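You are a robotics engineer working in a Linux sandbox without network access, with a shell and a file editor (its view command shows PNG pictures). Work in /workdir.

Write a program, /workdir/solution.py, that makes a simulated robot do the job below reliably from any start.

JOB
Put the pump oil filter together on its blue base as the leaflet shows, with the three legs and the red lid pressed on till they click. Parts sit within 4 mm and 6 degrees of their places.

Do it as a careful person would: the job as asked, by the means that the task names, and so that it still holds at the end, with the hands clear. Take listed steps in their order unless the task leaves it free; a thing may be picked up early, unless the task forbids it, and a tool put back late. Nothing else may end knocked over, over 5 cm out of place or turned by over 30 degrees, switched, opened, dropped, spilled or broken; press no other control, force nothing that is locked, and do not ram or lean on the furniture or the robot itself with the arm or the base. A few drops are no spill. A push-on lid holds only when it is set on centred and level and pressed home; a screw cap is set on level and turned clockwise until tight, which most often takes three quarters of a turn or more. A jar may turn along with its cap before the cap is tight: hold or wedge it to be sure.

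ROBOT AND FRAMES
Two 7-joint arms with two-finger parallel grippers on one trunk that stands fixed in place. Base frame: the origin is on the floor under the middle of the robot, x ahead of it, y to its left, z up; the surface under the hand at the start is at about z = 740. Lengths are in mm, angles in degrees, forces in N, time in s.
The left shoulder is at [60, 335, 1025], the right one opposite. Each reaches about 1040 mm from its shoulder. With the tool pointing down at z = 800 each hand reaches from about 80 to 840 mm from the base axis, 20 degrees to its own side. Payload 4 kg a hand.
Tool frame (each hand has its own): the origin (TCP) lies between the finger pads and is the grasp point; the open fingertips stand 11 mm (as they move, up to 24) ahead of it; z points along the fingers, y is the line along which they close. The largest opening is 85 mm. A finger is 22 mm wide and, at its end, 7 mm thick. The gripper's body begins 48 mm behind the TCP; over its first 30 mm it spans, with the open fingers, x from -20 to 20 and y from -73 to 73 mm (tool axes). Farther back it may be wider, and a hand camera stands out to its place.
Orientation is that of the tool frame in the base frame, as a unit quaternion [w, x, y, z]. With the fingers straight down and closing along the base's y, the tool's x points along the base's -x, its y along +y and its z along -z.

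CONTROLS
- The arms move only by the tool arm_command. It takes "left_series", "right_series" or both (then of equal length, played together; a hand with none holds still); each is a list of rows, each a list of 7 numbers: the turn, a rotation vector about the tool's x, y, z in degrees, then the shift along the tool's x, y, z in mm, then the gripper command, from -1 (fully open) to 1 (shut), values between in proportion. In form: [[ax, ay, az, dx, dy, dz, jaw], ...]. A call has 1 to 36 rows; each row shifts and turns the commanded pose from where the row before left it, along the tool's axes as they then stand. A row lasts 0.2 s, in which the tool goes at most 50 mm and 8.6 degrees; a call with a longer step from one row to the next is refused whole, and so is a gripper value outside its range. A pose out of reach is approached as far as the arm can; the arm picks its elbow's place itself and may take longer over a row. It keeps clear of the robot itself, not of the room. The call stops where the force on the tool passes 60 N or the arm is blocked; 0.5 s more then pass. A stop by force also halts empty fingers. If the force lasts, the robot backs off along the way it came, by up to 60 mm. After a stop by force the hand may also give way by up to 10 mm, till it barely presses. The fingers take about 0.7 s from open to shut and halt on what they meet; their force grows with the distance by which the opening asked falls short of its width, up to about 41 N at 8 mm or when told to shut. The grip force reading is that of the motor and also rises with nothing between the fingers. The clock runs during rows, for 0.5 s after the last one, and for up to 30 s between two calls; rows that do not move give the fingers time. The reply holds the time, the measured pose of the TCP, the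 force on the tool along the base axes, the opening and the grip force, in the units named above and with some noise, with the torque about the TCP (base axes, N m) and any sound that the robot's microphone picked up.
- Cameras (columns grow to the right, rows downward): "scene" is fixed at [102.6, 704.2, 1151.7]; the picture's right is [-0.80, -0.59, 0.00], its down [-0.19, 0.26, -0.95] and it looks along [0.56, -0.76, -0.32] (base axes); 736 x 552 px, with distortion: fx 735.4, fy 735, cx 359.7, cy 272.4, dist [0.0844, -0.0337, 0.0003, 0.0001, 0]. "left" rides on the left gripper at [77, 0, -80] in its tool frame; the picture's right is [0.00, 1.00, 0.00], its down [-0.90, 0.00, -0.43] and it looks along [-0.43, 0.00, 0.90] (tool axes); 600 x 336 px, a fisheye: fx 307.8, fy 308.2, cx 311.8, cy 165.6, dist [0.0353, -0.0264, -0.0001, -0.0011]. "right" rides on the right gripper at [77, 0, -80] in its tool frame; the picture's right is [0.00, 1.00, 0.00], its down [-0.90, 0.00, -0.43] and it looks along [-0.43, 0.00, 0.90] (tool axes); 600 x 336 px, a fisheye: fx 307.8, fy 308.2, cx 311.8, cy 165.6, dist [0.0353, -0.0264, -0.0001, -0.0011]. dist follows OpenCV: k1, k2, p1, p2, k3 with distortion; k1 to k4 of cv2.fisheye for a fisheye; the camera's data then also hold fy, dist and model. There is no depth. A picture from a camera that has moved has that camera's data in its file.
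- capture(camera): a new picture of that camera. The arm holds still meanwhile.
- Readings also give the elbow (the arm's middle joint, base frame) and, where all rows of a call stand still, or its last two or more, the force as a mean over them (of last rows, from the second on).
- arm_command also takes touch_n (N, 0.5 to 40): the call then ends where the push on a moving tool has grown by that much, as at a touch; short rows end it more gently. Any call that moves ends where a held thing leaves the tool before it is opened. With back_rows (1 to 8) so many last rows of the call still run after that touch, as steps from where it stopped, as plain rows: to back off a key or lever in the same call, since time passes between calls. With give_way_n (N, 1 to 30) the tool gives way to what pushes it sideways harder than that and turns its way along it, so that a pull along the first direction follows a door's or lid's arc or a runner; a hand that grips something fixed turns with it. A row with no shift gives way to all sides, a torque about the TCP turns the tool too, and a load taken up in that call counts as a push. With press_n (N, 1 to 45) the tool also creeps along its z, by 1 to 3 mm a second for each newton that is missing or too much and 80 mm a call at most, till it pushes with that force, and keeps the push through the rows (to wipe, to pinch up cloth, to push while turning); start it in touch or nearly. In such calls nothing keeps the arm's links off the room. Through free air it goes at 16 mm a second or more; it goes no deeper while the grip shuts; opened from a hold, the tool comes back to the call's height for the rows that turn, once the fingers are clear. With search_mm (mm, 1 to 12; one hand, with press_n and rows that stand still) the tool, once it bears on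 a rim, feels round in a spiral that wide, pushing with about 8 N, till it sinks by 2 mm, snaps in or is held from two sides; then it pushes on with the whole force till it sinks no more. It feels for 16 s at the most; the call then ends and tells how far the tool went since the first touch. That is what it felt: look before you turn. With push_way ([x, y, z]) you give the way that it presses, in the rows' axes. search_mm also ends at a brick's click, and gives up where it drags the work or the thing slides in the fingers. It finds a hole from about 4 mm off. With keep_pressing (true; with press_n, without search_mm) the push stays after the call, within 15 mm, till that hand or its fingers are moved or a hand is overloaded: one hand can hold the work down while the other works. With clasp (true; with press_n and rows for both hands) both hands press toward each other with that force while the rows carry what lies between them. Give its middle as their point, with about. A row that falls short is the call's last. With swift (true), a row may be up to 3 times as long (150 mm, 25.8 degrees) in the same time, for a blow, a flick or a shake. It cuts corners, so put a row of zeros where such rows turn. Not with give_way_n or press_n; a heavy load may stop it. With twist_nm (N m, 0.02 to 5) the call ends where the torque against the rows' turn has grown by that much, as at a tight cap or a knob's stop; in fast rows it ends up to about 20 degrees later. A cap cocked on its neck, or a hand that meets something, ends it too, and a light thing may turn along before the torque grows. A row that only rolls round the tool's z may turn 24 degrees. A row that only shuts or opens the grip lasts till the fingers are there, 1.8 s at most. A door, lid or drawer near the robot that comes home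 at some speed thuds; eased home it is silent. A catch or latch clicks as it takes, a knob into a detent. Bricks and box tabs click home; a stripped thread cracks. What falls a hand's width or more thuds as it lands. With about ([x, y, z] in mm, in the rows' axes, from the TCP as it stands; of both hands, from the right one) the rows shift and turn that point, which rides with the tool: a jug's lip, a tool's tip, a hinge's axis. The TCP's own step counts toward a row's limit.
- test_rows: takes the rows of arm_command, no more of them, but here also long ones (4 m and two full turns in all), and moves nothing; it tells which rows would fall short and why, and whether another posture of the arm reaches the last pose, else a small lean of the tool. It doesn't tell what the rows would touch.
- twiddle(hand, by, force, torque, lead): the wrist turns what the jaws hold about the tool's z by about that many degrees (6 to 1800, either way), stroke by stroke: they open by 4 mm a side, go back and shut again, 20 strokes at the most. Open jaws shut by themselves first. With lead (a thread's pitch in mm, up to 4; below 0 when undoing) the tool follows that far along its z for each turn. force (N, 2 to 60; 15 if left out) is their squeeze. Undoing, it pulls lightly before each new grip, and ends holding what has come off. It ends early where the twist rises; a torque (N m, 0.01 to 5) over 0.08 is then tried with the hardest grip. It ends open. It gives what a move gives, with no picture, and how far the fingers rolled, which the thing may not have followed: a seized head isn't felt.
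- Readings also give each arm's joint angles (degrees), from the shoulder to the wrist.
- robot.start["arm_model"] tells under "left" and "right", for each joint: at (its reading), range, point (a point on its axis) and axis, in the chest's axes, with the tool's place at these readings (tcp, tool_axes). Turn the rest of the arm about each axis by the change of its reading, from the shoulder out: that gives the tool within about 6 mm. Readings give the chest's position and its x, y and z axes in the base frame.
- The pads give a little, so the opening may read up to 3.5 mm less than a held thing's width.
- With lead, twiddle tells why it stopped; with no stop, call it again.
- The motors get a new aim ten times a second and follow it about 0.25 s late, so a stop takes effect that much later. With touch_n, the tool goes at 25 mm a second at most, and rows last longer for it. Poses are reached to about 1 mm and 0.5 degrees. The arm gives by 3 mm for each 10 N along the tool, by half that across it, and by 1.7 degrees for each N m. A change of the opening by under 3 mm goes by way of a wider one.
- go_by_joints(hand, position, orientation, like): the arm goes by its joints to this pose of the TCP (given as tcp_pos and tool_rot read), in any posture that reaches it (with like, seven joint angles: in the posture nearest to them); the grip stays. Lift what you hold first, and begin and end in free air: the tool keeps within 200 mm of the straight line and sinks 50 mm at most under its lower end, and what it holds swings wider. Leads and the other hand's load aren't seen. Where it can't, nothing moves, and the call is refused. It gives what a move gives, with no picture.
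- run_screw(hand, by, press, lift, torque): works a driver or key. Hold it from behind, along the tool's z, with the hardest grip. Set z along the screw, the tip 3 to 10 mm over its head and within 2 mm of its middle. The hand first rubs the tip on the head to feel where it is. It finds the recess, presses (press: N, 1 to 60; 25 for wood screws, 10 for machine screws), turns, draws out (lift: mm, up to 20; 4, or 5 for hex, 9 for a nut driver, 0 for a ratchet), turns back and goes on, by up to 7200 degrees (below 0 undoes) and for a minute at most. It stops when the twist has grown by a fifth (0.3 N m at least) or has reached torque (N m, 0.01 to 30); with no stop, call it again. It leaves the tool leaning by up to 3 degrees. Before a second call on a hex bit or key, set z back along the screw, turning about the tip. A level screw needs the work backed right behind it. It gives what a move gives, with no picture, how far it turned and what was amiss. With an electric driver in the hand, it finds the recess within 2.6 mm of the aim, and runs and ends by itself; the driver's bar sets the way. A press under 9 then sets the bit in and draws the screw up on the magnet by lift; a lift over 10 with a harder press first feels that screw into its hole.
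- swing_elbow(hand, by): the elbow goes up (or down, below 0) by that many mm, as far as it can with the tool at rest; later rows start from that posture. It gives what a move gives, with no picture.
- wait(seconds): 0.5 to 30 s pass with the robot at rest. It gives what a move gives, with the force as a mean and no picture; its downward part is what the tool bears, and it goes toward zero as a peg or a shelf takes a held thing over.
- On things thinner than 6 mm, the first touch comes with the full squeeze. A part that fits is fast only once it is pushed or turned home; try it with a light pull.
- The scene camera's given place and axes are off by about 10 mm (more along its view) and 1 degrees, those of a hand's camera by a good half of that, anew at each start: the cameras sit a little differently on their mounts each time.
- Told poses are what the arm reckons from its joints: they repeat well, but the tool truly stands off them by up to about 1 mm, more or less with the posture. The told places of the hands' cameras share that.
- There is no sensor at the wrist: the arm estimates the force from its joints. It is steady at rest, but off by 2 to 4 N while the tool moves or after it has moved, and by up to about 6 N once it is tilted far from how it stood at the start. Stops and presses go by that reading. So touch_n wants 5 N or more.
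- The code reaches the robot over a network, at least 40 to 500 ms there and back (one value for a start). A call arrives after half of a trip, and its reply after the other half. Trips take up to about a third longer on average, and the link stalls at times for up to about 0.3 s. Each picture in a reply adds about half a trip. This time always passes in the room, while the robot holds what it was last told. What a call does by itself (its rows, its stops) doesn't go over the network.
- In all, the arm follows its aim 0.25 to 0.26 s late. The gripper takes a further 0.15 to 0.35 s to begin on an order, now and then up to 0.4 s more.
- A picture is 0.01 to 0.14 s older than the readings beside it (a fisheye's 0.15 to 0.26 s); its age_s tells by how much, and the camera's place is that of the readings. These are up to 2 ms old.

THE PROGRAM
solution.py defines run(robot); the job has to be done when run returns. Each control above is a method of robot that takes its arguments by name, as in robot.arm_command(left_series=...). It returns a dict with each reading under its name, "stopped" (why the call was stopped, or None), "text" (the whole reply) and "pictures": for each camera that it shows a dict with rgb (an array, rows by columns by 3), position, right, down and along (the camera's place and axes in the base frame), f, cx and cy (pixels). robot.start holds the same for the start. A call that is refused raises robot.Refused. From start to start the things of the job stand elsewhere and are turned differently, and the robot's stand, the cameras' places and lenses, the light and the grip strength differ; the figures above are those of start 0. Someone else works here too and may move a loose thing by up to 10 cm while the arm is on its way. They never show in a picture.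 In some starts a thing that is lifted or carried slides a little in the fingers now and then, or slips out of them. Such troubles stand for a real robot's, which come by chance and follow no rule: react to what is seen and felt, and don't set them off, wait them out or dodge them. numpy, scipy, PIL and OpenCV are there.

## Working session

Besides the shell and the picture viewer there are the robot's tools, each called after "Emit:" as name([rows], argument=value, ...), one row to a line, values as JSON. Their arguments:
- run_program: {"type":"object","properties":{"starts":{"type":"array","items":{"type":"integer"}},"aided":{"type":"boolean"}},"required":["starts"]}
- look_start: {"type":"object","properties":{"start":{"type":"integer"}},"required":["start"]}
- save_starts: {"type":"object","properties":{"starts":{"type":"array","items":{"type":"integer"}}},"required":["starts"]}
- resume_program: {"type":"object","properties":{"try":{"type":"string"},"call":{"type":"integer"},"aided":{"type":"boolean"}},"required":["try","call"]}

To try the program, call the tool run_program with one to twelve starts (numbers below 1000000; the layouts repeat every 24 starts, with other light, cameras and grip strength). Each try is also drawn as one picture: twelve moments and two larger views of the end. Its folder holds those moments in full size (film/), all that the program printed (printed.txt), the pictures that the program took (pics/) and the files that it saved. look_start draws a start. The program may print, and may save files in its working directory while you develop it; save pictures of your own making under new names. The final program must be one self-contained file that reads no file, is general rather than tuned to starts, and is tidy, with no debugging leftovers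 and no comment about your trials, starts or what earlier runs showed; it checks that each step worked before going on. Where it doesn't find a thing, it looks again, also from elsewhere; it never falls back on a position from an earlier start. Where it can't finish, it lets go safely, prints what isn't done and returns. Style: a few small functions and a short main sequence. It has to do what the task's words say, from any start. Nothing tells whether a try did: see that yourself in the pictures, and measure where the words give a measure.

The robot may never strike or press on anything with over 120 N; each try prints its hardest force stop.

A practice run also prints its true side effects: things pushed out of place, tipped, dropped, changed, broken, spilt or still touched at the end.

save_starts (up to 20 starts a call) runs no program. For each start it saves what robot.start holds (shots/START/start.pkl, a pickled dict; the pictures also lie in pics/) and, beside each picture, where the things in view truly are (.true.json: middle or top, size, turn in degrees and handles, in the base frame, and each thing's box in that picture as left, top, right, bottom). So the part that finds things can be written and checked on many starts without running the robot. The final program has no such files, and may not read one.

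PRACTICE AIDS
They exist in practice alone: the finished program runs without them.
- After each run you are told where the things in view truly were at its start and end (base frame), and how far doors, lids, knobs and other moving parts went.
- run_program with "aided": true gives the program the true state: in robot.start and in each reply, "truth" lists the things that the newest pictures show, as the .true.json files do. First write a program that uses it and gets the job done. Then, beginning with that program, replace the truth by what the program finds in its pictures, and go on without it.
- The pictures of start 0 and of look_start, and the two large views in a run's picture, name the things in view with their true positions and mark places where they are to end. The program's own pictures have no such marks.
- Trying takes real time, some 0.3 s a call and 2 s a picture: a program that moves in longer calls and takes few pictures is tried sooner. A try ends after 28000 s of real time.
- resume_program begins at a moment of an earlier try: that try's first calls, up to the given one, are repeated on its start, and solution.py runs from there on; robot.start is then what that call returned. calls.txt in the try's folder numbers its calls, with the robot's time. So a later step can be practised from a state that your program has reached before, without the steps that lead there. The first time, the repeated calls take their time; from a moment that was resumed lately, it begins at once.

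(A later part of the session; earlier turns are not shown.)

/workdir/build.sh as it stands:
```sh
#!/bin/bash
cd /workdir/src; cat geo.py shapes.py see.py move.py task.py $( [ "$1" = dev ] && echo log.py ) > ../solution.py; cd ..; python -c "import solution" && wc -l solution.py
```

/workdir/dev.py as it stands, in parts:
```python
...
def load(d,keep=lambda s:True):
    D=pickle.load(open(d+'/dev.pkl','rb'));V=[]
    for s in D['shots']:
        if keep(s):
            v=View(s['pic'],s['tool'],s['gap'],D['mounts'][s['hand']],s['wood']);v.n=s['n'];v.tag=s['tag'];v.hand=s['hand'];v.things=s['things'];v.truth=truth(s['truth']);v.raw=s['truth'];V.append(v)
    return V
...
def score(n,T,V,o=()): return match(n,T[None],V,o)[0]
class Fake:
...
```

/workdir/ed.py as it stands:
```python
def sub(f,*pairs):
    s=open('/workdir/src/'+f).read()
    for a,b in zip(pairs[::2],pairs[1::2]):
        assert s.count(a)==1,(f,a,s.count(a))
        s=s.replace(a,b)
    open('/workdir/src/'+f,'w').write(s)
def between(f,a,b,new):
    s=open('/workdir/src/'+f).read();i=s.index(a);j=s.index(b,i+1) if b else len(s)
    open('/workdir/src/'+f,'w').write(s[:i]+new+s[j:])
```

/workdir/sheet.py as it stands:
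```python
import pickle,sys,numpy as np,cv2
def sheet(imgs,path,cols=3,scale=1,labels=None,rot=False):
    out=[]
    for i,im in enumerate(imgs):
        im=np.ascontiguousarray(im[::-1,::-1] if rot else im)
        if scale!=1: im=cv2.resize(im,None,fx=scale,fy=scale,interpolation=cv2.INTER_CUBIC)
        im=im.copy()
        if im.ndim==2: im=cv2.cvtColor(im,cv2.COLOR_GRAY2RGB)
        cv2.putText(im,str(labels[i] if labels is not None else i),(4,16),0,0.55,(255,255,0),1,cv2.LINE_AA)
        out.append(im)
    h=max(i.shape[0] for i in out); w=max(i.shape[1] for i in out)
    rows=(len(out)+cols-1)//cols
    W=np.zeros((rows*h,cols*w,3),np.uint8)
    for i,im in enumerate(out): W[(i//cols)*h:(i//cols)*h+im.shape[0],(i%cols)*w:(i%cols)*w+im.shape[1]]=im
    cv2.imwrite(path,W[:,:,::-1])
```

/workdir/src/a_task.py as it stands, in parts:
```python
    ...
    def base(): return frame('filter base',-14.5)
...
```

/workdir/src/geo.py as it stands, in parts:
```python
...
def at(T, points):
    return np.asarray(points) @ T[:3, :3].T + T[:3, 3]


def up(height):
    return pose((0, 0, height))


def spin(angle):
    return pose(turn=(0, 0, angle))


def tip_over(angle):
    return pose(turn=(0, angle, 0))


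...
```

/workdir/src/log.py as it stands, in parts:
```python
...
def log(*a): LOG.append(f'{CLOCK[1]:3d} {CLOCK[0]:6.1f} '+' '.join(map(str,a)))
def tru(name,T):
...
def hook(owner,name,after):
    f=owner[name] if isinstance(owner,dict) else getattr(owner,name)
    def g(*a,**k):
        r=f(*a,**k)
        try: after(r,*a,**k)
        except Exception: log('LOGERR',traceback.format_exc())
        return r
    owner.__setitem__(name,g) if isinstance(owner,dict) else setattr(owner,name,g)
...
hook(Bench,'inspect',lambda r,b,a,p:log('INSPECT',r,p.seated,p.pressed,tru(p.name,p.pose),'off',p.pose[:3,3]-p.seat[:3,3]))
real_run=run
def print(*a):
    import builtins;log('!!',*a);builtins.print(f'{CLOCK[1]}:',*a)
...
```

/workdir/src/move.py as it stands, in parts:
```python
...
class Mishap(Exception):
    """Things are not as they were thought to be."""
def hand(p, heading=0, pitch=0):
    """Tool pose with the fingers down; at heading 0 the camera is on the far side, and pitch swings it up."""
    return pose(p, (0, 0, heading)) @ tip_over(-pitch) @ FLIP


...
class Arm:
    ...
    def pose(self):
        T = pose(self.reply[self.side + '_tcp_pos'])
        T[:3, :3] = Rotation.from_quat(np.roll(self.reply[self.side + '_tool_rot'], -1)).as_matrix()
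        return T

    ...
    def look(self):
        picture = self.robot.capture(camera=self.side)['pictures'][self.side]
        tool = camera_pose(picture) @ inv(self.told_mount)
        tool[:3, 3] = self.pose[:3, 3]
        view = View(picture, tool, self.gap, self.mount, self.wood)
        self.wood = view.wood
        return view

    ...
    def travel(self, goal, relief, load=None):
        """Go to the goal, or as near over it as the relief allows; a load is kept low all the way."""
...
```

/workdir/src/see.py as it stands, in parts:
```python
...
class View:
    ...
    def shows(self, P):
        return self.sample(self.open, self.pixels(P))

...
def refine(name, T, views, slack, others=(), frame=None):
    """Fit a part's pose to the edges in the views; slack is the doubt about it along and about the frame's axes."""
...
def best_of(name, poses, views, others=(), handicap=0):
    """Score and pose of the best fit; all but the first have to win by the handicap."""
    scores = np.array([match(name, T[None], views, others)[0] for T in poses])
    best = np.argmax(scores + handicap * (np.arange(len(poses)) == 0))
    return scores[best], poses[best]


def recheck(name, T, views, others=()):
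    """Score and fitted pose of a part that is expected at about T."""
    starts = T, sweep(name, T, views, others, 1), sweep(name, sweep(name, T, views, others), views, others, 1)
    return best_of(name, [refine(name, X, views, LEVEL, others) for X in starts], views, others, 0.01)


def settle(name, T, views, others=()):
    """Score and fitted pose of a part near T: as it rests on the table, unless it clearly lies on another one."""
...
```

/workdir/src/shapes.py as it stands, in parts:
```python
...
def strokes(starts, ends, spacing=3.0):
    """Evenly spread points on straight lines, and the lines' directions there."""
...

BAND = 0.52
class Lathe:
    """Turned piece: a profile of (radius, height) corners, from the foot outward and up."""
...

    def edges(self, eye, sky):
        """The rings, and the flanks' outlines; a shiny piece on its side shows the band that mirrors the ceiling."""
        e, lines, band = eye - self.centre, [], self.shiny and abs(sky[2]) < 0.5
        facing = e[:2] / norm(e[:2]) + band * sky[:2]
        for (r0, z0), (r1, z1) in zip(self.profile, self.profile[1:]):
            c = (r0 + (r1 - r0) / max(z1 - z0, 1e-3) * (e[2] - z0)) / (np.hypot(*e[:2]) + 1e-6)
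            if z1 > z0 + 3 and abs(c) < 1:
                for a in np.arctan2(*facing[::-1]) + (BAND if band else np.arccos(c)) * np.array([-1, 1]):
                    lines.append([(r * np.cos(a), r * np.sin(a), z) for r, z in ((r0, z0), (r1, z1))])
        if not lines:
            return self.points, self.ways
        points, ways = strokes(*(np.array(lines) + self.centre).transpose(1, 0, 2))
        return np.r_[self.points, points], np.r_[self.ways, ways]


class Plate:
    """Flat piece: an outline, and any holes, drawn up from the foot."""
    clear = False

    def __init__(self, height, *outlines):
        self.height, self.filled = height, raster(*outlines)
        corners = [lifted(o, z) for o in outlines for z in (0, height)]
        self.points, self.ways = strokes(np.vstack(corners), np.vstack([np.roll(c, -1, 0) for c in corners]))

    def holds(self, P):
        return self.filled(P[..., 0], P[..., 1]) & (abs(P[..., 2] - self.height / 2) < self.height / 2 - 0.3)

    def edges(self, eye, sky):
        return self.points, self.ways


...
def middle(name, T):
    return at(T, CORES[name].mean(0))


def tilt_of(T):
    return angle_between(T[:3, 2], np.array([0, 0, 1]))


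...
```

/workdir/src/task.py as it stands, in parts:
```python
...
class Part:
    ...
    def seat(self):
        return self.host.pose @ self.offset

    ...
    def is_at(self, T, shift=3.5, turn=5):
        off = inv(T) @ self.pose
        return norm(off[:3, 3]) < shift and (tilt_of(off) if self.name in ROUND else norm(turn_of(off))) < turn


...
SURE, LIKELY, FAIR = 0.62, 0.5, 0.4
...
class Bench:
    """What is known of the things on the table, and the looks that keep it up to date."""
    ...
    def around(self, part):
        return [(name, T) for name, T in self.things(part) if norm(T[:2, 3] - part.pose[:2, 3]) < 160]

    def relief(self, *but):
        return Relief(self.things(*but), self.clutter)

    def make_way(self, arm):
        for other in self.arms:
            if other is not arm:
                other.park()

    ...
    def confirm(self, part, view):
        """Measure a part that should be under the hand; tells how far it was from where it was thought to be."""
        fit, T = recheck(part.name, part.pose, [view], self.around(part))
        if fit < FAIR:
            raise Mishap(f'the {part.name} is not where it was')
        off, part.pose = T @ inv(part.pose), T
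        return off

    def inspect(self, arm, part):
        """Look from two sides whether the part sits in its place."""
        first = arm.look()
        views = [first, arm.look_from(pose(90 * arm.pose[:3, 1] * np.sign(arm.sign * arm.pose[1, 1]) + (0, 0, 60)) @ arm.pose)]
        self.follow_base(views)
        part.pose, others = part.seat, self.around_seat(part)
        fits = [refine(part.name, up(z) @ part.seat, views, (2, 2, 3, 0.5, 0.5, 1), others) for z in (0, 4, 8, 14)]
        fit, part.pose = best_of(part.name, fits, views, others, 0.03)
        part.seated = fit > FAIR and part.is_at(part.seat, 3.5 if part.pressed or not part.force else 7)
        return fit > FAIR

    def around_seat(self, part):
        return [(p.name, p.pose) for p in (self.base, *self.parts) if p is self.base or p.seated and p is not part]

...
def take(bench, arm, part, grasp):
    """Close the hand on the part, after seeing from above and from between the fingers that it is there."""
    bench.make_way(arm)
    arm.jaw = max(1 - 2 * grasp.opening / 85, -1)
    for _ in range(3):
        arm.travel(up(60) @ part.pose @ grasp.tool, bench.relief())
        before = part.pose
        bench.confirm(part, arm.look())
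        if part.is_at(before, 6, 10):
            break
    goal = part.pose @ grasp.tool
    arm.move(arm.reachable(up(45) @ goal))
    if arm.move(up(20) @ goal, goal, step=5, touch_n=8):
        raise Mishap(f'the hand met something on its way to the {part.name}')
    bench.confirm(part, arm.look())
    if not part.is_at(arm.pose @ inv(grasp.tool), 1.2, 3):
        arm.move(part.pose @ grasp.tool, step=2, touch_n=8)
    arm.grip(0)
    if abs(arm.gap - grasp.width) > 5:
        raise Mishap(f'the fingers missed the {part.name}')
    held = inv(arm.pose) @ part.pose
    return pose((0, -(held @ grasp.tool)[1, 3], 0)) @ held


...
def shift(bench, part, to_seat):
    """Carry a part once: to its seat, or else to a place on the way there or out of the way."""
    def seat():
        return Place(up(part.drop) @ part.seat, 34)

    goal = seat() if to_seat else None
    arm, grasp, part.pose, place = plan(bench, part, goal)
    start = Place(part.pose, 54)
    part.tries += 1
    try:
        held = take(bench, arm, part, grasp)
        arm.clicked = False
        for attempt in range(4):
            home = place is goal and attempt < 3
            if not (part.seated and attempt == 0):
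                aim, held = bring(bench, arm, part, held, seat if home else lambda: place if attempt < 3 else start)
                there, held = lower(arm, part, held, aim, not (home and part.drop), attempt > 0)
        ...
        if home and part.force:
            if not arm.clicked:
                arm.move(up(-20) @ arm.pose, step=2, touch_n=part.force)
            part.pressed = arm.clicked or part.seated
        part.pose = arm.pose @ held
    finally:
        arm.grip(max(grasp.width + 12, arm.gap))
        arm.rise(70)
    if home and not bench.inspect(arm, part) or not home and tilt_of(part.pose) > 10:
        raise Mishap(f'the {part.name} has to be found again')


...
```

```bash
cd /workdir && cat > e.py <<'E'
from ed import *
between('shapes.py',"    def edges(self, eye, sky):\n        \"\"\"The rings","class Plate",'''    def edges(self, eye, sky):
        """The rings and the flanks; of a shiny piece on its side, only the band that mirrors the ceiling shows."""
        e, lines, band = eye - self.centre, [], self.shiny and abs(sky[2]) < 0.5
        facing = np.arctan2(*(e / norm(e[:2]) + band * sky)[1::-1])
        for (r0, z0), (r1, z1) in zip(self.profile, self.profile[1:]):
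            c = 0.87 if band else (r0 + (r1 - r0) / max(z1 - z0, 1e-3) * (e[2] - z0)) / (norm(e[:2]) + 1e-6)
            if z1 > z0 + 3 and abs(c) < 1:
                for a in facing + np.arccos(c) * np.array([-1, 1]):
                    lines.append([(r * np.cos(a), r * np.sin(a), z) for r, z in ((r0, z0), (r1, z1))])
        if not lines:
            return self.points, self.ways
        points, ways = strokes(*(np.array(lines) + self.centre).transpose(1, 0, 2))
        rings = self.ways @ (-np.sin(facing), np.cos(facing), 0) > (0.87 if band else -2)
        return np.r_[self.points[rings], points], np.r_[self.ways[rings], ways]


''')
sub('shapes.py',"BAND = 0.52\n","")
E
python e.py; cat > t9.py <<'E'
import dev
from dev import *
V=load('runs/012_start0',lambda s:s['n']>=55)
th=[t for t in V[6].things if not (t[0]=='leg' and t[1][1,3]<200)]
T0=pose((627,151,748),(0,0,188))@tip_over(90)@up(-61)
for W in ([V[0]],V[1:7],V[7:13],V[13:19]):
    f,T=recheck('leg',T0,W)
    m=pose(middle('leg',T));F=m@spin(180)@inv(m)@T
    f2,F=recheck('leg',F,W)
    print(f'{f:.2f} {f2:.2f}',at(T,(0,0,61)),at(F,(0,0,61)),np.degrees(np.arctan2(T[1,2],T[0,2])),np.array([score('leg',T,[v]) for v in W]))
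    print(np.array([score('leg',T@up(d),W) for d in range(-16,17,2)]));print(np.array([score('leg',F@up(d),W) for d in range(-16,17,2)]))
E
OMP_NUM_THREADS=1 python t9.py
```

```text
0.90 0.80 [625.2  150.46 748.  ] [640.17 152.54 748.  ] -172.8734396871642 [0.9]
[0.73 0.72 0.62 0.6  0.66 0.72 0.74 0.8  0.9  0.87 0.82 0.76 0.71 0.67 0.64 0.64 0.64]
[0.77 0.76 0.7  0.62 0.61 0.59 0.59 0.68 0.8  0.66 0.54 0.54 0.51 0.49 0.48 0.56 0.58]
1.06 1.08 [627.5  152.35 748.  ] [628.76 152.55 748.  ] -172.27133265141393 [0.91 1.01 1.06 0.99 1.01 1.04]
[0.97 0.99 0.99 0.99 0.99 1.   1.02 1.05 1.06 1.06 1.05 1.03 1.01 0.99 0.98 0.97 0.96]
[0.93 0.96 0.98 0.99 1.   1.02 1.05 1.07 1.08 1.07 1.05 1.03 1.02 1.02 1.03 1.06 1.06]
1.06 1.06 [627.09 152.42 748.  ] [642.55 154.52 748.  ] -172.243329037546 [0.93 1.02 1.04 0.98 1.01 1.04]
[0.98 0.99 0.99 0.99 1.   1.   1.03 1.05 1.06 1.05 1.04 1.02 1.   0.99 0.97 0.96 0.96]
[1.06 1.07 1.06 1.05 1.03 1.02 1.02 1.03 1.06 1.04 1.   0.96 0.93 0.92 0.93 0.93 0.92]
1.06 1.07 [627.12 152.39 748.  ] [628.87 152.63 748.  ] -172.35721039748992 [0.9  1.01 1.05 0.99 1.01 1.05]
[0.97 0.98 0.98 0.98 0.99 1.   1.02 1.05 1.06 1.05 1.04 1.02 1.   0.99 0.97 0.96 0.96]
[0.94 0.96 0.98 0.99 1.01 1.03 1.05 1.07 1.07 1.07 1.04 1.02 1.01 1.01 1.03 1.06 1.05]
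```

```bash
cd /workdir && cat > e.py <<'E'
from ed import *
sub('task.py',
'''    def inspect(self, arm, part):''','''    def look_closer(self, part):
        """Measure a part that lies on its side from near by, where its two ends can be told apart."""
        spot, views = pose(middle(part.name, part.pose)), []
        arm = self.arms[int(spot[1, 3] < 0)]
        self.make_way(arm)
        arm.jaw = -1.0
        for roll in (-35, 35):
            arm.travel(arm.facing(spot[:3, 3], roll, 0, 170), self.relief())
            views.append(arm.look())
        ends = part.pose, spot @ spin(180) @ inv(spot) @ part.pose
        fit, part.pose = max((settle(part.name, T, views, self.around(part)) for T in ends), key=lambda f: f[0])
        if fit < FAIR:
            raise Mishap(f'the {part.name} is not where it was')

    def inspect(self, arm, part):''',
'''        """Measure a part that should be under the hand; tells how far it was from where it was thought to be."""
        fit, T = recheck(part.name, part.pose, [view], self.around(part))
        if fit < FAIR:
            raise Mishap(f'the {part.name} is not where it was')
        off, part.pose = T @ inv(part.pose), T
        return off
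''','''        """Measure a part that should be under the hand."""
        before = part.pose
        fit, part.pose = recheck(part.name, before, [view], self.around(part))
        if fit < FAIR or not part.is_at(before, 6, 10):
            raise Mishap(f'the {part.name} is not where it was')
''',
'''    for _ in range(3):
        arm.travel(up(60) @ part.pose @ grasp.tool, bench.relief())
        before = part.pose
        bench.confirm(part, arm.look())
        if part.is_at(before, 6, 10):
            break
''','''    arm.travel(up(60) @ part.pose @ grasp.tool, bench.relief())
    bench.confirm(part, arm.look())
''',
'''    goal = seat() if to_seat else None
''','''    goal = seat() if to_seat else None
    if tilt_of(part.pose) % 150 > 30:
        bench.look_closer(part)
''',
'''    if home and not bench.inspect(arm, part) or not home and tilt_of(part.pose) > 10:
        raise Mishap(f'the {part.name} has to be found again')''','''    if home and not bench.inspect(arm, part):
        raise Mishap(f'the {part.name} has to be found again')''')
sub('log.py',"real_run=run","hook(Bench,'look_closer',lambda r,b,p:log('CLOSER',tru(p.name,p.pose)))\nhook(G,'settle',lambda r,n,T,v,o=():len(v)==2 and log('settle',f'{r[0]:.2f}',tru(n,r[1])))\nreal_run=run")
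E
python e.py; ./build.sh dev; cat > t10.py <<'E'
from dev import *
import sys
for d in sys.argv[1:]:
  V=load(d,lambda s:'inspect' in s['tag'])
  b=Bench(Fake())
  if len(V)!=22: continue
  out=[]
  for i in range(11):
    W=V[2*i:2*i+2];th=W[1].things
    b.base.pose=th[0][1]
    for p,(n,T) in zip(b.parts,th[2:]): p.pose=T
    for k,p in enumerate(b.parts): p.seated=k<=i
    r=[]
    for p in b.parts[i:i+2]:
        o=b.around_seat(p)
        fits=[refine(p.name, up(z) @ p.seat, W, (2, 2, 3, 0.5, 0.5, 1), o) for z in (0, 4, 8, 14)]
        r.append((p.name,best_of(p.name,fits,W,o,.03)[0]))
    out.append(r)
  print(d,' '.join(f'{out[i][0][0][:4]} {out[i][0][1]:.2f}/{out[i-1][1][1] if i else 0:.2f}' for i in range(11)))
E
OMP_NUM_THREADS=1 python t10.py runs/012_start1
```

```text
1083 solution.py
runs/012_start1 beak 0.92/0.00 leg 0.86/0.06 leg 0.99/0.11 leg 0.91/0.08 brac 0.83/0.11 cup 0.81/0.15 stra 0.70/0.23 cart 0.77/0.26 spre 0.84/0.63 lid 0.85/0.11 funn 0.91/0.05
```

Emit:
run_program(starts=[0,2,3,4,5,6,7,8,9,10,14,15], aided=true)

```text
start 0: the program ran to its end; ended at 659 s after 326 calls; force stops 0; side effects: none; picture: runs/013_start0/film.png
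truly, at the start (base frame, mm): filter base middle [632.0, -47.0, 753.0], turned -158.0 degrees; catch beaker middle [589.0, 201.0, 779.0], turned -76.0 degrees; cup bracket middle [427.0, -50.0, 744.0], turned 146.0 degrees; filter cup middle [736.0, -202.0, 783.0], turned 88.0 degrees; brass strainer middle [458.0, 179.0, 745.0], turned -114.0 degrees; paper cartridge middle [654.0, -189.0, 766.0], turned 92.0 degrees; spreader disc middle [411.0, -192.0, 745.0], turned -12.0 degrees; oil funnel middle [489.0, -70.0, 768.0], turned -11.0 degrees; stand leg middle [731.0, 280.0, 813.0], turned 90.0 degrees; stand leg middle [731.0, 235.0, 813.0], turned 90.0 degrees; stand leg middle [731.0, 190.0, 813.0], turned 90.0 degrees; filter lid middle [534.0, -244.0, 754.0], turned -176.0 degrees; tall rotor middle [576.0, -450.0, 752.0], turned -90.0 degrees
truly, at the end (base frame, mm): filter base middle [632.0, -47.0, 753.0], turned -159.0 degrees; catch beaker middle [627.0, -33.0, 790.0], turned -82.0 degrees; cup bracket middle [633.0, -49.0, 861.0], turned -158.0 degrees; filter cup middle [626.0, -32.0, 886.0], turned 114.0 degrees; brass strainer middle [627.0, -32.0, 852.0], turned -140.0 degrees; paper cartridge middle [627.0, -31.0, 883.0], turned 96.0 degrees; spreader disc middle [627.0, -31.0, 914.0], turned 6.0 degrees; oil funnel middle [627.0, -31.0, 957.0], turned 140.0 degrees; stand leg middle [669.0, 12.0, 812.0], turned 52.0 degrees; stand leg middle [650.0, -91.0, 812.0], turned 86.0 degrees; stand leg middle [565.0, -29.0, 812.0], turned 86.0 degrees; filter lid middle [626.0, -32.0, 934.0], turned -159.0 degrees; tall stator middle [526.0, -550.0, 752.0], turned -90.0 degrees; tall rotor middle [576.0, -450.0, 752.0], turned -90.0 degrees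; short stator middle [626.0, -550.0, 748.0], turned -90.0 degrees; short rotor middle [676.0, -450.0, 748.0], turned -90.0 degrees
206: the lid slipped out
326: The filter is put together.

start 2: the program ran to its end; ended at 112 s after 48 calls; force stops 0; side effects: none; picture: runs/013_start2/film.png
truly, at the start (base frame, mm): filter base middle [660.0, 28.0, 753.0], turned -99.0 degrees; catch beaker middle [583.0, 364.0, 779.0], turned -68.0 degrees; cup bracket middle [541.0, 211.0, 744.0], turned 167.0 degrees; filter cup middle [432.0, -257.0, 783.0], turned -41.0 degrees; brass strainer middle [714.0, -127.0, 745.0], turned -167.0 degrees; paper cartridge middle [501.0, -131.0, 766.0], turned 143.0 degrees; spreader disc middle [384.0, 75.0, 745.0], turned 1.0 degrees; oil funnel middle [507.0, 157.0, 768.0], turned 153.0 degrees; stand leg middle [731.0, 330.0, 813.0], turned 90.0 degrees; stand leg middle [731.0, 285.0, 813.0], turned 90.0 degrees; stand leg middle [731.0, 240.0, 813.0], turned 90.0 degrees; filter lid middle [791.0, -213.0, 754.0], turned 35.0 degrees; tall rotor middle [576.0, -400.0, 752.0], turned -90.0 degrees; short rotor middle [676.0, -400.0, 748.0], turned -90.0 degrees; filter leaflet middle [880.0, 128.0, 873.0], turned -95.0 degrees; tall stator middle [526.0, -500.0, 752.0], turned -90.0 degrees
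truly, at the end (base frame, mm): filter base middle [660.0, 28.0, 753.0], turned -99.0 degrees; catch beaker middle [583.0, 364.0, 779.0], turned -68.0 degrees; cup bracket middle [541.0, 211.0, 744.0], turned 167.0 degrees; filter cup middle [432.0, -257.0, 783.0], turned -41.0 degrees; brass strainer middle [714.0, -127.0, 745.0], turned -167.0 degrees; paper cartridge middle [501.0, -131.0, 766.0], turned 143.0 degrees; spreader disc middle [384.0, 75.0, 745.0], turned 1.0 degrees; oil funnel middle [507.0, 157.0, 768.0], turned 153.0 degrees; stand leg middle [731.0, 330.0, 813.0], turned 90.0 degrees; stand leg middle [731.0, 285.0, 813.0], turned 90.0 degrees; stand leg middle [731.0, 240.0, 813.0], turned 90.0 degrees; filter lid middle [791.0, -213.0, 754.0], turned 35.0 degrees; tall stator middle [526.0, -500.0, 752.0], turned -90.0 degrees; tall rotor middle [576.0, -400.0, 752.0], turned -90.0 degrees; short stator middle [626.0, -500.0, 748.0], turned -90.0 degrees; end cover middle [521.0, -660.0, 749.0], turned -90.0 degrees
46: the base was not found
48: Not done: beaker, leg, leg, leg, bracket, cup, strainer, cartridge, spreader, lid, funnel

start 3: the program ran to its end; ended at 472 s after 225 calls; force stops 0; side effects: none; picture: runs/013_start3/film.png
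truly, at the start (base frame, mm): filter base middle [446.0, -23.0, 753.0], turned -164.0 degrees; catch beaker middle [852.0, 266.0, 779.0], turned -125.0 degrees; cup bracket middle [624.0, -43.0, 744.0], turned 88.0 degrees; filter cup middle [667.0, -260.0, 783.0], turned 61.0 degrees; brass strainer middle [435.0, -334.0, 745.0], turned 59.0 degrees; paper cartridge middle [436.0, -253.0, 766.0], turned 9.0 degrees; spreader disc middle [627.0, -354.0, 745.0], turned 112.0 degrees; oil funnel middle [584.0, -170.0, 768.0], turned -2.0 degrees; stand leg middle [731.0, 230.0, 813.0], turned 90.0 degrees; stand leg middle [731.0, 185.0, 813.0], turned 90.0 degrees; stand leg middle [731.0, 140.0, 813.0], turned 90.0 degrees; filter lid middle [734.0, -71.0, 754.0], turned -79.0 degrees; tall rotor middle [576.0, -500.0, 752.0], turned -90.0 degrees
truly, at the end (base frame, mm): filter base middle [446.0, -23.0, 753.0], turned -164.0 degrees; catch beaker middle [442.0, -9.0, 790.0], turned -127.0 degrees; cup bracket middle [447.0, -25.0, 861.0], turned -164.0 degrees; filter cup middle [443.0, -7.0, 886.0], turned 72.0 degrees; brass strainer middle [442.0, -8.0, 852.0], turned 66.0 degrees; paper cartridge middle [444.0, -6.0, 883.0], turned 21.0 degrees; spreader disc middle [444.0, -8.0, 914.0], turned 131.0 degrees; oil funnel middle [444.0, -7.0, 957.0], turned -1.0 degrees; stand leg middle [488.0, 33.0, 812.0], turned 56.0 degrees; stand leg middle [459.0, -68.0, 812.0], turned 90.0 degrees; stand leg middle [380.0, 1.0, 812.0], turned 97.0 degrees; filter lid middle [443.0, -7.0, 934.0], turned -75.0 degrees; tall rotor middle [576.0, -500.0, 752.0], turned -90.0 degrees; tall stator middle [526.0, -600.0, 752.0], turned -90.0 degrees; short stator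 middle [626.0, -600.0, 748.0], turned -90.0 degrees; short rotor middle [676.0, -500.0, 748.0], turned -90.0 degrees
225: The filter is put together.

start 4: the program ran to its end; ended at 1129 s after 574 calls; force stops 0; side effects: none; picture: runs/013_start4/film.png
truly, at the start (base frame, mm): filter base middle [630.0, -134.0, 753.0], turned 23.0 degrees; catch beaker middle [453.0, 272.0, 779.0], turned -97.0 degrees; cup bracket middle [591.0, 65.0, 744.0], turned -68.0 degrees; filter cup middle [428.0, -42.0, 783.0], turned -179.0 degrees; brass strainer middle [510.0, -422.0, 745.0], turned 116.0 degrees; paper cartridge middle [479.0, -141.0, 766.0], turned -126.0 degrees; spreader disc middle [491.0, -251.0, 745.0], turned 98.0 degrees; oil funnel middle [716.0, 326.0, 768.0], turned -75.0 degrees; stand leg middle [731.0, 230.0, 813.0], turned 90.0 degrees; stand leg middle [731.0, 185.0, 813.0], turned 90.0 degrees; stand leg middle [731.0, 140.0, 813.0], turned 90.0 degrees; filter lid middle [450.0, 108.0, 754.0], turned 45.0 degrees; tall rotor middle [576.0, -500.0, 752.0], turned -90.0 degrees; short rotor middle [676.0, -500.0, 748.0], turned -90.0 degrees; tall stator middle [526.0, -600.0, 752.0], turned -90.0 degrees; short stator middle [626.0, -600.0, 748.0], turned -90.0 degrees
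truly, at the end (base frame, mm): filter base middle [629.0, -134.0, 753.0], turned 23.0 degrees; catch beaker middle [635.0, -148.0, 790.0], turned -93.0 degrees; cup bracket middle [628.0, -131.0, 861.0], turned 23.0 degrees; filter cup middle [636.0, -147.0, 886.0], turned 174.0 degrees; brass strainer middle [637.0, -147.0, 852.0], turned 117.0 degrees; paper cartridge middle [637.0, -148.0, 883.0], turned -123.0 degrees; spreader disc middle [637.0, -148.0, 914.0], turned 85.0 degrees; oil funnel middle [636.0, -147.0, 957.0], turned -131.0 degrees; stand leg middle [594.0, -193.0, 812.0], turned 62.0 degrees; stand leg middle [611.0, -90.0, 812.0], turned 82.0 degrees; stand leg middle [697.0, -150.0, 812.0], turned 60.0 degrees; filter lid middle [636.0, -147.0, 934.0], turned 35.0 degrees; tall rotor middle [576.0, -500.0, 752.0], turned -90.0 degrees; tall stator middle [526.0, -600.0, 752.0], turned -90.0 degrees; short stator middle [626.0, -600.0, 748.0], turned -90.0 degrees; short rotor middle [676.0, -500.0, 748.0], turned -90.0 degrees
214: the base is not where it was
248: the funnel was not found
284: the funnel was not found
320: the funnel was not found
356: the funnel was not found
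392: the funnel was not found
428: the funnel was not found
464: the funnel was not found
500: the funnel was not found
536: the funnel was not found
574: Not done: funnel

start 5: the program ran to its end; ended at 212 s after 80 calls; force stops 0; side effects: none; picture: runs/013_start5/film.png
truly, at the start (base frame, mm): filter base middle [705.0, 33.0, 753.0], turned -14.0 degrees; catch beaker middle [719.0, 310.0, 779.0], turned 107.0 degrees; cup bracket middle [445.0, 60.0, 744.0], turned -41.0 degrees; filter cup middle [685.0, -150.0, 783.0], turned -127.0 degrees; brass strainer middle [690.0, 218.0, 745.0], turned 74.0 degrees; paper cartridge middle [579.0, -124.0, 766.0], turned -119.0 degrees; spreader disc middle [705.0, -285.0, 745.0], turned -172.0 degrees; oil funnel middle [571.0, 347.0, 768.0], turned 52.0 degrees; stand leg middle [781.0, 330.0, 813.0], turned 90.0 degrees; stand leg middle [781.0, 285.0, 813.0], turned 90.0 degrees; stand leg middle [781.0, 240.0, 813.0], turned 90.0 degrees; filter lid middle [587.0, -241.0, 754.0], turned -156.0 degrees; tall rotor middle [626.0, -400.0, 752.0], turned -90.0 degrees; short rotor middle [726.0, -400.0, 748.0], turned -90.0 degrees; tall stator middle [576.0, -500.0, 752.0], turned -90.0 degrees; short stator middle [676.0, -500.0, 748.0], turned -90.0 degrees
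truly, at the end (base frame, mm): filter base middle [705.0, 33.0, 753.0], turned -14.0 degrees; catch beaker middle [719.0, 310.0, 779.0], turned 107.0 degrees; cup bracket middle [445.0, 60.0, 744.0], turned -41.0 degrees; filter cup middle [685.0, -150.0, 783.0], turned -127.0 degrees; brass strainer middle [690.0, 218.0, 745.0], turned 74.0 degrees; paper cartridge middle [579.0, -124.0, 766.0], turned -119.0 degrees; spreader disc middle [705.0, -285.0, 745.0], turned -172.0 degrees; oil funnel middle [571.0, 347.0, 768.0], turned 52.0 degrees; stand leg middle [781.0, 330.0, 813.0], turned 90.0 degrees; stand leg middle [781.0, 285.0, 813.0], turned 90.0 degrees; stand leg middle [781.0, 240.0, 813.0], turned 90.0 degrees; filter lid middle [587.0, -241.0, 754.0], turned -156.0 degrees; tall stator middle [576.0, -500.0, 752.0], turned -90.0 degrees; tall rotor middle [626.0, -400.0, 752.0], turned -90.0 degrees; end cover middle [571.0, -660.0, 749.0], turned -90.0 degrees; short stator middle [676.0, -500.0, 748.0], turned -90.0 degrees
78: the base was not found
80: Not done: beaker, leg, leg, leg, bracket, cup, strainer, cartridge, spreader, lid, funnel

start 6: the program ran to its end; ended at 711 s after 328 calls; force stops 0; side effects: none; picture: runs/013_start6/film.png
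truly, at the start (base frame, mm): filter base middle [669.0, -43.0, 753.0], turned -20.0 degrees; catch beaker middle [666.0, 396.0, 779.0], turned -151.0 degrees; cup bracket middle [522.0, 139.0, 744.0], turned 80.0 degrees; filter cup middle [651.0, -205.0, 783.0], turned 57.0 degrees; brass strainer middle [515.0, -77.0, 745.0], turned -21.0 degrees; paper cartridge middle [502.0, 13.0, 766.0], turned -169.0 degrees; spreader disc middle [501.0, -157.0, 745.0], turned -157.0 degrees; oil funnel middle [475.0, 120.0, 768.0], turned -23.0 degrees; stand leg middle [731.0, 280.0, 813.0], turned 90.0 degrees; stand leg middle [731.0, 235.0, 813.0], turned 90.0 degrees; stand leg middle [731.0, 190.0, 813.0], turned 90.0 degrees; filter lid middle [418.0, -59.0, 754.0], turned 92.0 degrees; tall rotor middle [576.0, -450.0, 752.0], turned -90.0 degrees; short rotor middle [676.0, -450.0, 748.0], turned -90.0 degrees; tall stator middle [526.0, -550.0, 752.0], turned -90.0 degrees; short stator middle [626.0, -550.0, 748.0], turned -90.0 degrees
truly, at the end (base frame, mm): filter base middle [669.0, -43.0, 753.0], turned -20.0 degrees; catch beaker middle [664.0, -57.0, 790.0], turned 170.0 degrees; cup bracket middle [522.0, 139.0, 744.0], turned 80.0 degrees; filter cup middle [651.0, -205.0, 783.0], turned 57.0 degrees; brass strainer middle [515.0, -77.0, 745.0], turned -21.0 degrees; paper cartridge middle [502.0, 13.0, 766.0], turned -169.0 degrees; spreader disc middle [501.0, -157.0, 745.0], turned -157.0 degrees; oil funnel middle [475.0, 120.0, 768.0], turned -23.0 degrees; stand leg middle [637.0, 26.0, 812.0], turned 92.0 degrees; stand leg middle [685.0, 1.0, 812.0], turned 98.0 degrees; stand leg middle [708.0, -100.0, 812.0], turned 36.0 degrees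; filter lid middle [418.0, -59.0, 754.0], turned 92.0 degrees; tall stator middle [526.0, -550.0, 752.0], turned -90.0 degrees; tall rotor middle [576.0, -450.0, 752.0], turned -90.0 degrees; short stator middle [626.0, -550.0, 748.0], turned -90.0 degrees; short rotor middle [676.0, -450.0, 748.0], turned -90.0 degrees
90: the leg slipped out
114: the leg is not where it was
141: the leg is not where it was
167: the hand met something on its way to the leg
197: the fingers missed the leg
228: the fingers missed the leg
252: the leg is not where it was
272: there is no way to take the leg
292: there is no way to take the leg
312: there is no way to take the leg
328: Not done: leg, bracket, cup, strainer, cartridge, spreader, lid, funnel

start 7: the program ran to its end; ended at 937 s after 439 calls; force stops 0; side effects: none; picture: runs/013_start7/film.png
truly, at the start (base frame, mm): filter base middle [437.0, -11.0, 753.0], turned 89.0 degrees; catch beaker middle [674.0, 282.0, 779.0], turned -12.0 degrees; cup bracket middle [440.0, 206.0, 744.0], turned 83.0 degrees; filter cup middle [664.0, -290.0, 783.0], turned 180.0 degrees; brass strainer middle [635.0, -189.0, 745.0], turned -38.0 degrees; paper cartridge middle [665.0, 29.0, 766.0], turned 169.0 degrees; spreader disc middle [652.0, 161.0, 745.0], turned -49.0 degrees; oil funnel middle [577.0, 286.0, 768.0], turned 102.0 degrees; stand leg middle [731.0, 330.0, 813.0], turned 90.0 degrees; stand leg middle [731.0, 285.0, 813.0], turned 90.0 degrees; stand leg middle [731.0, 240.0, 813.0], turned 90.0 degrees; filter lid middle [580.0, -66.0, 754.0], turned 137.0 degrees; tall rotor middle [576.0, -400.0, 752.0], turned -90.0 degrees; short rotor middle [676.0, -400.0, 748.0], turned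 -90.0 degrees; tall stator middle [526.0, -500.0, 752.0], turned -90.0 degrees; short stator middle [626.0, -500.0, 748.0], turned -90.0 degrees
truly, at the end (base frame, mm): filter base middle [437.0, -11.0, 753.0], turned 89.0 degrees; catch beaker middle [453.0, -12.0, 790.0], turned -20.0 degrees; cup bracket middle [440.0, 206.0, 744.0], turned 83.0 degrees; filter cup middle [664.0, -290.0, 783.0], turned 180.0 degrees; brass strainer middle [635.0, -189.0, 745.0], turned -38.0 degrees; paper cartridge middle [665.0, 29.0, 766.0], turned 169.0 degrees; spreader disc middle [652.0, 161.0, 745.0], turned -49.0 degrees; oil funnel middle [731.0, 180.0, 781.0], turned 15.0 degrees; stand leg middle [731.0, 330.0, 813.0], turned 90.0 degrees; stand leg middle [536.0, 116.0, 801.0], turned 81.0 degrees; stand leg middle [479.0, 44.0, 812.0], turned -174.0 degrees; filter lid middle [580.0, -66.0, 754.0], turned 137.0 degrees; tall stator middle [526.0, -500.0, 752.0], turned -90.0 degrees; tall rotor middle [576.0, -400.0, 752.0], turned -90.0 degrees; short stator middle [626.0, -500.0, 748.0], turned -90.0 degrees; end cover middle [521.0, -660.0, 749.0], turned -90.0 degrees
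60: the leg slipped out
103: the leg is not where it was
130: the leg is not where it was
189: the leg slipped out
216: the leg is not where it was
244: the fingers missed the leg
268: the leg is not where it was
295: the leg is not where it was
319: the leg is not where it was
343: the leg is not where it was
367: the leg is not where it was
394: the leg is not where it was
423: the fingers missed the leg
439: Not done: leg, leg, bracket, cup, strainer, cartridge, spreader, lid, funnel

start 8: the program ran to its end; ended at 1224 s after 611 calls; force stops 0; side effects: none; picture: runs/013_start8/film.png
truly, at the start (base frame, mm): filter base middle [652.0, -1.0, 753.0], turned 105.0 degrees; catch beaker middle [579.0, 298.0, 779.0], turned 127.0 degrees; cup bracket middle [401.0, 122.0, 744.0], turned 41.0 degrees; filter cup middle [367.0, -52.0, 783.0], turned 48.0 degrees; brass strainer middle [514.0, -74.0, 745.0], turned 1.0 degrees; paper cartridge middle [578.0, 147.0, 766.0], turned -7.0 degrees; spreader disc middle [495.0, -189.0, 745.0], turned 19.0 degrees; oil funnel middle [451.0, 53.0, 768.0], turned 69.0 degrees; stand leg middle [731.0, 380.0, 813.0], turned 90.0 degrees; stand leg middle [731.0, 335.0, 813.0], turned 90.0 degrees; stand leg middle [731.0, 290.0, 813.0], turned 90.0 degrees; filter lid middle [642.0, -267.0, 754.0], turned 175.0 degrees; tall rotor middle [576.0, -350.0, 752.0], turned -90.0 degrees; short rotor middle [676.0, -350.0, 748.0], turned -90.0 degrees; tall stator middle [526.0, -450.0, 752.0], turned -90.0 degrees; short stator middle [626.0, -450.0, 748.0], turned -90.0 degrees
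truly, at the end (base frame, mm): filter base middle [652.0, -2.0, 753.0], turned 105.0 degrees; catch beaker middle [667.0, 2.0, 790.0], turned 127.0 degrees; cup bracket middle [650.0, -2.0, 861.0], turned 105.0 degrees; filter cup middle [668.0, 3.0, 886.0], turned 39.0 degrees; brass strainer middle [667.0, 3.0, 852.0], turned 5.0 degrees; paper cartridge middle [668.0, 3.0, 883.0], turned -2.0 degrees; spreader disc middle [668.0, 3.0, 914.0], turned 28.0 degrees; oil funnel middle [668.0, 3.0, 957.0], turned 77.0 degrees; stand leg middle [706.0, -45.0, 812.0], turned 73.0 degrees; stand leg middle [606.0, -14.0, 812.0], turned 96.0 degrees; stand leg middle [677.0, 63.0, 812.0], turned 61.0 degrees; filter lid middle [668.0, 3.0, 934.0], turned -117.0 degrees; tall stator middle [526.0, -450.0, 752.0], turned -90.0 degrees; tall rotor middle [576.0, -350.0, 752.0], turned -90.0 degrees; end cover middle [521.0, -610.0, 749.0], turned -90.0 degrees; short stator middle [626.0, -450.0, 748.0], turned -90.0 degrees
157: the strainer slipped out
251: the base is not where it was
285: the funnel was not found
321: the funnel was not found
357: the funnel was not found
393: the funnel was not found
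429: the funnel was not found
465: the funnel was not found
501: the funnel was not found
537: the funnel was not found
573: the funnel was not found
611: Not done: funnel

start 9: the program ran to its end; ended at 681 s after 314 calls; force stops 0; side effects: none; picture: runs/013_start9/film.png
truly, at the start (base frame, mm): filter base middle [665.0, -118.0, 753.0], turned 9.0 degrees; catch beaker middle [631.0, 284.0, 779.0], turned -17.0 degrees; cup bracket middle [594.0, 60.0, 744.0], turned -99.0 degrees; filter cup middle [440.0, -263.0, 783.0], turned 147.0 degrees; brass strainer middle [429.0, 30.0, 745.0], turned -91.0 degrees; paper cartridge middle [765.0, -288.0, 766.0], turned -39.0 degrees; spreader disc middle [510.0, -132.0, 745.0], turned 0.0 degrees; oil funnel middle [660.0, 66.0, 768.0], turned -161.0 degrees; stand leg middle [731.0, 280.0, 813.0], turned 90.0 degrees; stand leg middle [731.0, 235.0, 813.0], turned 90.0 degrees; stand leg middle [731.0, 190.0, 813.0], turned 90.0 degrees; filter lid middle [615.0, -336.0, 754.0], turned -169.0 degrees; tall rotor middle [576.0, -450.0, 752.0], turned -90.0 degrees; short rotor middle [676.0, -450.0, 748.0], turned -90.0 degrees; tall stator middle [526.0, -550.0, 752.0], turned -90.0 degrees; short stator middle [626.0, -550.0, 748.0], turned -90.0 degrees
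truly, at the end (base frame, mm): filter base middle [665.0, -118.0, 753.0], turned 9.0 degrees; catch beaker middle [668.0, -133.0, 790.0], turned -46.0 degrees; cup bracket middle [594.0, 60.0, 744.0], turned -99.0 degrees; filter cup middle [440.0, -263.0, 783.0], turned 147.0 degrees; brass strainer middle [429.0, 30.0, 745.0], turned -91.0 degrees; paper cartridge middle [765.0, -288.0, 766.0], turned -39.0 degrees; spreader disc middle [510.0, -132.0, 745.0], turned 0.0 degrees; oil funnel middle [660.0, 66.0, 768.0], turned -161.0 degrees; stand leg middle [731.0, 280.0, 813.0], turned 90.0 degrees; stand leg middle [731.0, 235.0, 813.0], turned 90.0 degrees; stand leg middle [727.0, -150.0, 812.0], turned 58.0 degrees; filter lid middle [615.0, -336.0, 754.0], turned -169.0 degrees; tall stator middle [526.0, -550.0, 752.0], turned -90.0 degrees; tall rotor middle [576.0, -450.0, 752.0], turned -90.0 degrees; short stator middle [626.0, -550.0, 748.0], turned -90.0 degrees; short rotor middle [676.0, -450.0, 748.0], turned -90.0 degrees
56: the hand met something on its way to the leg
78: the hand met something on its way to the leg
116: there is no way to take the leg
136: there is no way to take the leg
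156: there is no way to take the leg
176: there is no way to take the leg
196: there is no way to take the leg
216: there is no way to take the leg
236: there is no way to take the leg
256: there is no way to take the leg
276: there is no way to take the leg
296: there is no way to take the leg
314: Not done: leg, leg, bracket, cup, strainer, cartridge, spreader, lid, funnel

start 10: the program ran to its end; ended at 869 s after 345 calls; force stops 0; side effects: none; picture: runs/013_start10/film.png
truly, at the start (base frame, mm): filter base middle [647.0, 21.0, 753.0], turned -91.0 degrees; catch beaker middle [545.0, 427.0, 779.0], turned -180.0 degrees; cup bracket middle [593.0, 217.0, 744.0], turned 151.0 degrees; filter cup middle [714.0, -130.0, 783.0], turned -44.0 degrees; brass strainer middle [531.0, -324.0, 745.0], turned 102.0 degrees; paper cartridge middle [550.0, -103.0, 766.0], turned 169.0 degrees; spreader disc middle [440.0, -8.0, 745.0], turned 28.0 degrees; oil funnel middle [598.0, 233.0, 761.0], turned 139.0 degrees; stand leg middle [731.0, 330.0, 813.0], turned 90.0 degrees; stand leg middle [731.0, 285.0, 813.0], turned 90.0 degrees; stand leg middle [731.0, 240.0, 813.0], turned 90.0 degrees; filter lid middle [524.0, 89.0, 754.0], turned 89.0 degrees; tall rotor middle [576.0, -400.0, 752.0], turned -90.0 degrees; short rotor middle [676.0, -400.0, 748.0], turned -90.0 degrees; tall stator middle [526.0, -500.0, 752.0], turned -90.0 degrees; short stator middle [626.0, -500.0, 748.0], turned -90.0 degrees
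truly, at the end (base frame, mm): filter base middle [648.0, 21.0, 753.0], turned -91.0 degrees; catch beaker middle [633.0, 21.0, 790.0], turned 166.0 degrees; cup bracket middle [651.0, 21.0, 861.0], turned -91.0 degrees; filter cup middle [634.0, 20.0, 886.0], turned -36.0 degrees; brass strainer middle [633.0, 19.0, 852.0], turned 95.0 degrees; paper cartridge middle [635.0, 20.0, 883.0], turned 171.0 degrees; spreader disc middle [634.0, 19.0, 914.0], turned 32.0 degrees; oil funnel middle [634.0, 20.0, 957.0], turned 140.0 degrees; stand leg middle [607.0, 77.0, 812.0], turned 57.0 degrees; stand leg middle [695.0, 20.0, 812.0], turned 60.0 degrees; stand leg middle [606.0, -35.0, 812.0], turned 93.0 degrees; filter lid middle [634.0, 20.0, 934.0], turned 92.0 degrees; tall stator middle [526.0, -500.0, 752.0], turned -90.0 degrees; tall rotor middle [576.0, -400.0, 752.0], turned -90.0 degrees; short stator middle [626.0, -500.0, 748.0], turned -90.0 degrees; end cover middle [521.0, -660.0, 749.0], turned -90.0 degrees
161: the funnel is not where it was
185: the funnel is not where it was
345: The filter is put together.

start 14: the program ran to its end; ended at 562 s after 253 calls; force stops 0; side effects: none; picture: runs/013_start14/film.png
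truly, at the start (base frame, mm): filter base middle [665.0, 52.0, 753.0], turned 64.0 degrees; catch beaker middle [739.0, 446.0, 779.0], turned 94.0 degrees; cup bracket middle [550.0, 274.0, 744.0], turned 176.0 degrees; filter cup middle [517.0, 86.0, 783.0], turned 104.0 degrees; brass strainer middle [557.0, -316.0, 745.0], turned -131.0 degrees; paper cartridge middle [402.0, -135.0, 766.0], turned -167.0 degrees; spreader disc middle [695.0, -210.0, 745.0], turned -138.0 degrees; oil funnel middle [480.0, 305.0, 757.0], turned 45.0 degrees; stand leg middle [731.0, 330.0, 813.0], turned 90.0 degrees; stand leg middle [731.0, 285.0, 813.0], turned 90.0 degrees; stand leg middle [731.0, 240.0, 813.0], turned 90.0 degrees; filter lid middle [502.0, -66.0, 754.0], turned -107.0 degrees; tall rotor middle [576.0, -400.0, 752.0], turned -90.0 degrees; short rotor middle [676.0, -400.0, 748.0], turned -90.0 degrees; tall stator middle [526.0, -500.0, 752.0], turned -90.0 degrees; short stator middle [626.0, -500.0, 748.0], turned -90.0 degrees
truly, at the end (base frame, mm): filter base middle [665.0, 52.0, 753.0], turned 64.0 degrees; catch beaker middle [680.0, 46.0, 790.0], turned 90.0 degrees; cup bracket middle [663.0, 53.0, 861.0], turned 64.0 degrees; filter cup middle [680.0, 45.0, 886.0], turned 110.0 degrees; brass strainer middle [680.0, 45.0, 852.0], turned -42.0 degrees; paper cartridge middle [680.0, 44.0, 883.0], turned -162.0 degrees; spreader disc middle [679.0, 44.0, 914.0], turned -131.0 degrees; oil funnel middle [679.0, 45.0, 957.0], turned -62.0 degrees; stand leg middle [678.0, -16.0, 812.0], turned 98.0 degrees; stand leg middle [623.0, 73.0, 812.0], turned 88.0 degrees; stand leg middle [726.0, 85.0, 812.0], turned 70.0 degrees; filter lid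 middle [680.0, 45.0, 934.0], turned -106.0 degrees; tall stator middle [526.0, -500.0, 752.0], turned -90.0 degrees; tall rotor middle [576.0, -400.0, 752.0], turned -90.0 degrees; short stator middle [626.0, -500.0, 748.0], turned -90.0 degrees; end cover middle [521.0, -660.0, 749.0], turned -90.0 degrees
38: the beaker is not where it was
253: The filter is put together.

start 15: the program ran to its end; ended at 629 s after 296 calls; force stops 0; side effects: none; picture: runs/013_start15/film.png
truly, at the start (base frame, mm): filter base middle [690.0, -47.0, 753.0], turned 0.0 degrees; catch beaker middle [633.0, 261.0, 779.0], turned -169.0 degrees; cup bracket middle [475.0, 98.0, 744.0], turned 179.0 degrees; filter cup middle [686.0, -278.0, 783.0], turned 85.0 degrees; brass strainer middle [511.0, -141.0, 745.0], turned -5.0 degrees; paper cartridge middle [645.0, -178.0, 766.0], turned 124.0 degrees; spreader disc middle [411.0, -58.0, 745.0], turned -144.0 degrees; oil funnel middle [474.0, 77.0, 777.0], turned 142.0 degrees; stand leg middle [731.0, 280.0, 813.0], turned 90.0 degrees; stand leg middle [731.0, 235.0, 813.0], turned 90.0 degrees; stand leg middle [731.0, 190.0, 813.0], turned 90.0 degrees; filter lid middle [549.0, -276.0, 754.0], turned 64.0 degrees; tall rotor middle [576.0, -450.0, 752.0], turned -90.0 degrees; short rotor middle [676.0, -450.0, 748.0], turned -90.0 degrees; filter leaflet middle [878.0, -6.0, 873.0], turned -90.0 degrees; tall stator middle [526.0, -550.0, 752.0], turned -90.0 degrees
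truly, at the end (base frame, mm): filter base middle [690.0, -47.0, 753.0], turned 0.0 degrees; catch beaker middle [691.0, -62.0, 790.0], turned -167.0 degrees; cup bracket middle [475.0, 98.0, 744.0], turned 179.0 degrees; filter cup middle [686.0, -278.0, 783.0], turned 85.0 degrees; brass strainer middle [511.0, -141.0, 745.0], turned -5.0 degrees; paper cartridge middle [645.0, -178.0, 766.0], turned 124.0 degrees; spreader disc middle [411.0, -58.0, 745.0], turned -144.0 degrees; oil funnel middle [474.0, 77.0, 777.0], turned 142.0 degrees; stand leg middle [731.0, 280.0, 813.0], turned 90.0 degrees; stand leg middle [731.0, 235.0, 813.0], turned 90.0 degrees; stand leg middle [731.0, 191.0, 813.0], turned 93.0 degrees; filter lid middle [549.0, -276.0, 754.0], turned 64.0 degrees; tall stator middle [526.0, -550.0, 752.0], turned -90.0 degrees; tall rotor middle [576.0, -450.0, 752.0], turned -90.0 degrees; short stator middle [626.0, -550.0, 748.0], turned -90.0 degrees; short rotor middle [676.0, -450.0, 748.0], turned -90.0 degrees
94: the leg is not where it was
120: the hand met something on its way to the leg
140: there is no way to take the leg
160: there is no way to take the leg
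180: there is no way to take the leg
200: there is no way to take the leg
220: there is no way to take the leg
240: there is no way to take the leg
260: there is no way to take the leg
280: there is no way to take the leg
296: Not done: leg, leg, leg, bracket, cup, strainer, cartridge, spreader, lid, funnel
```

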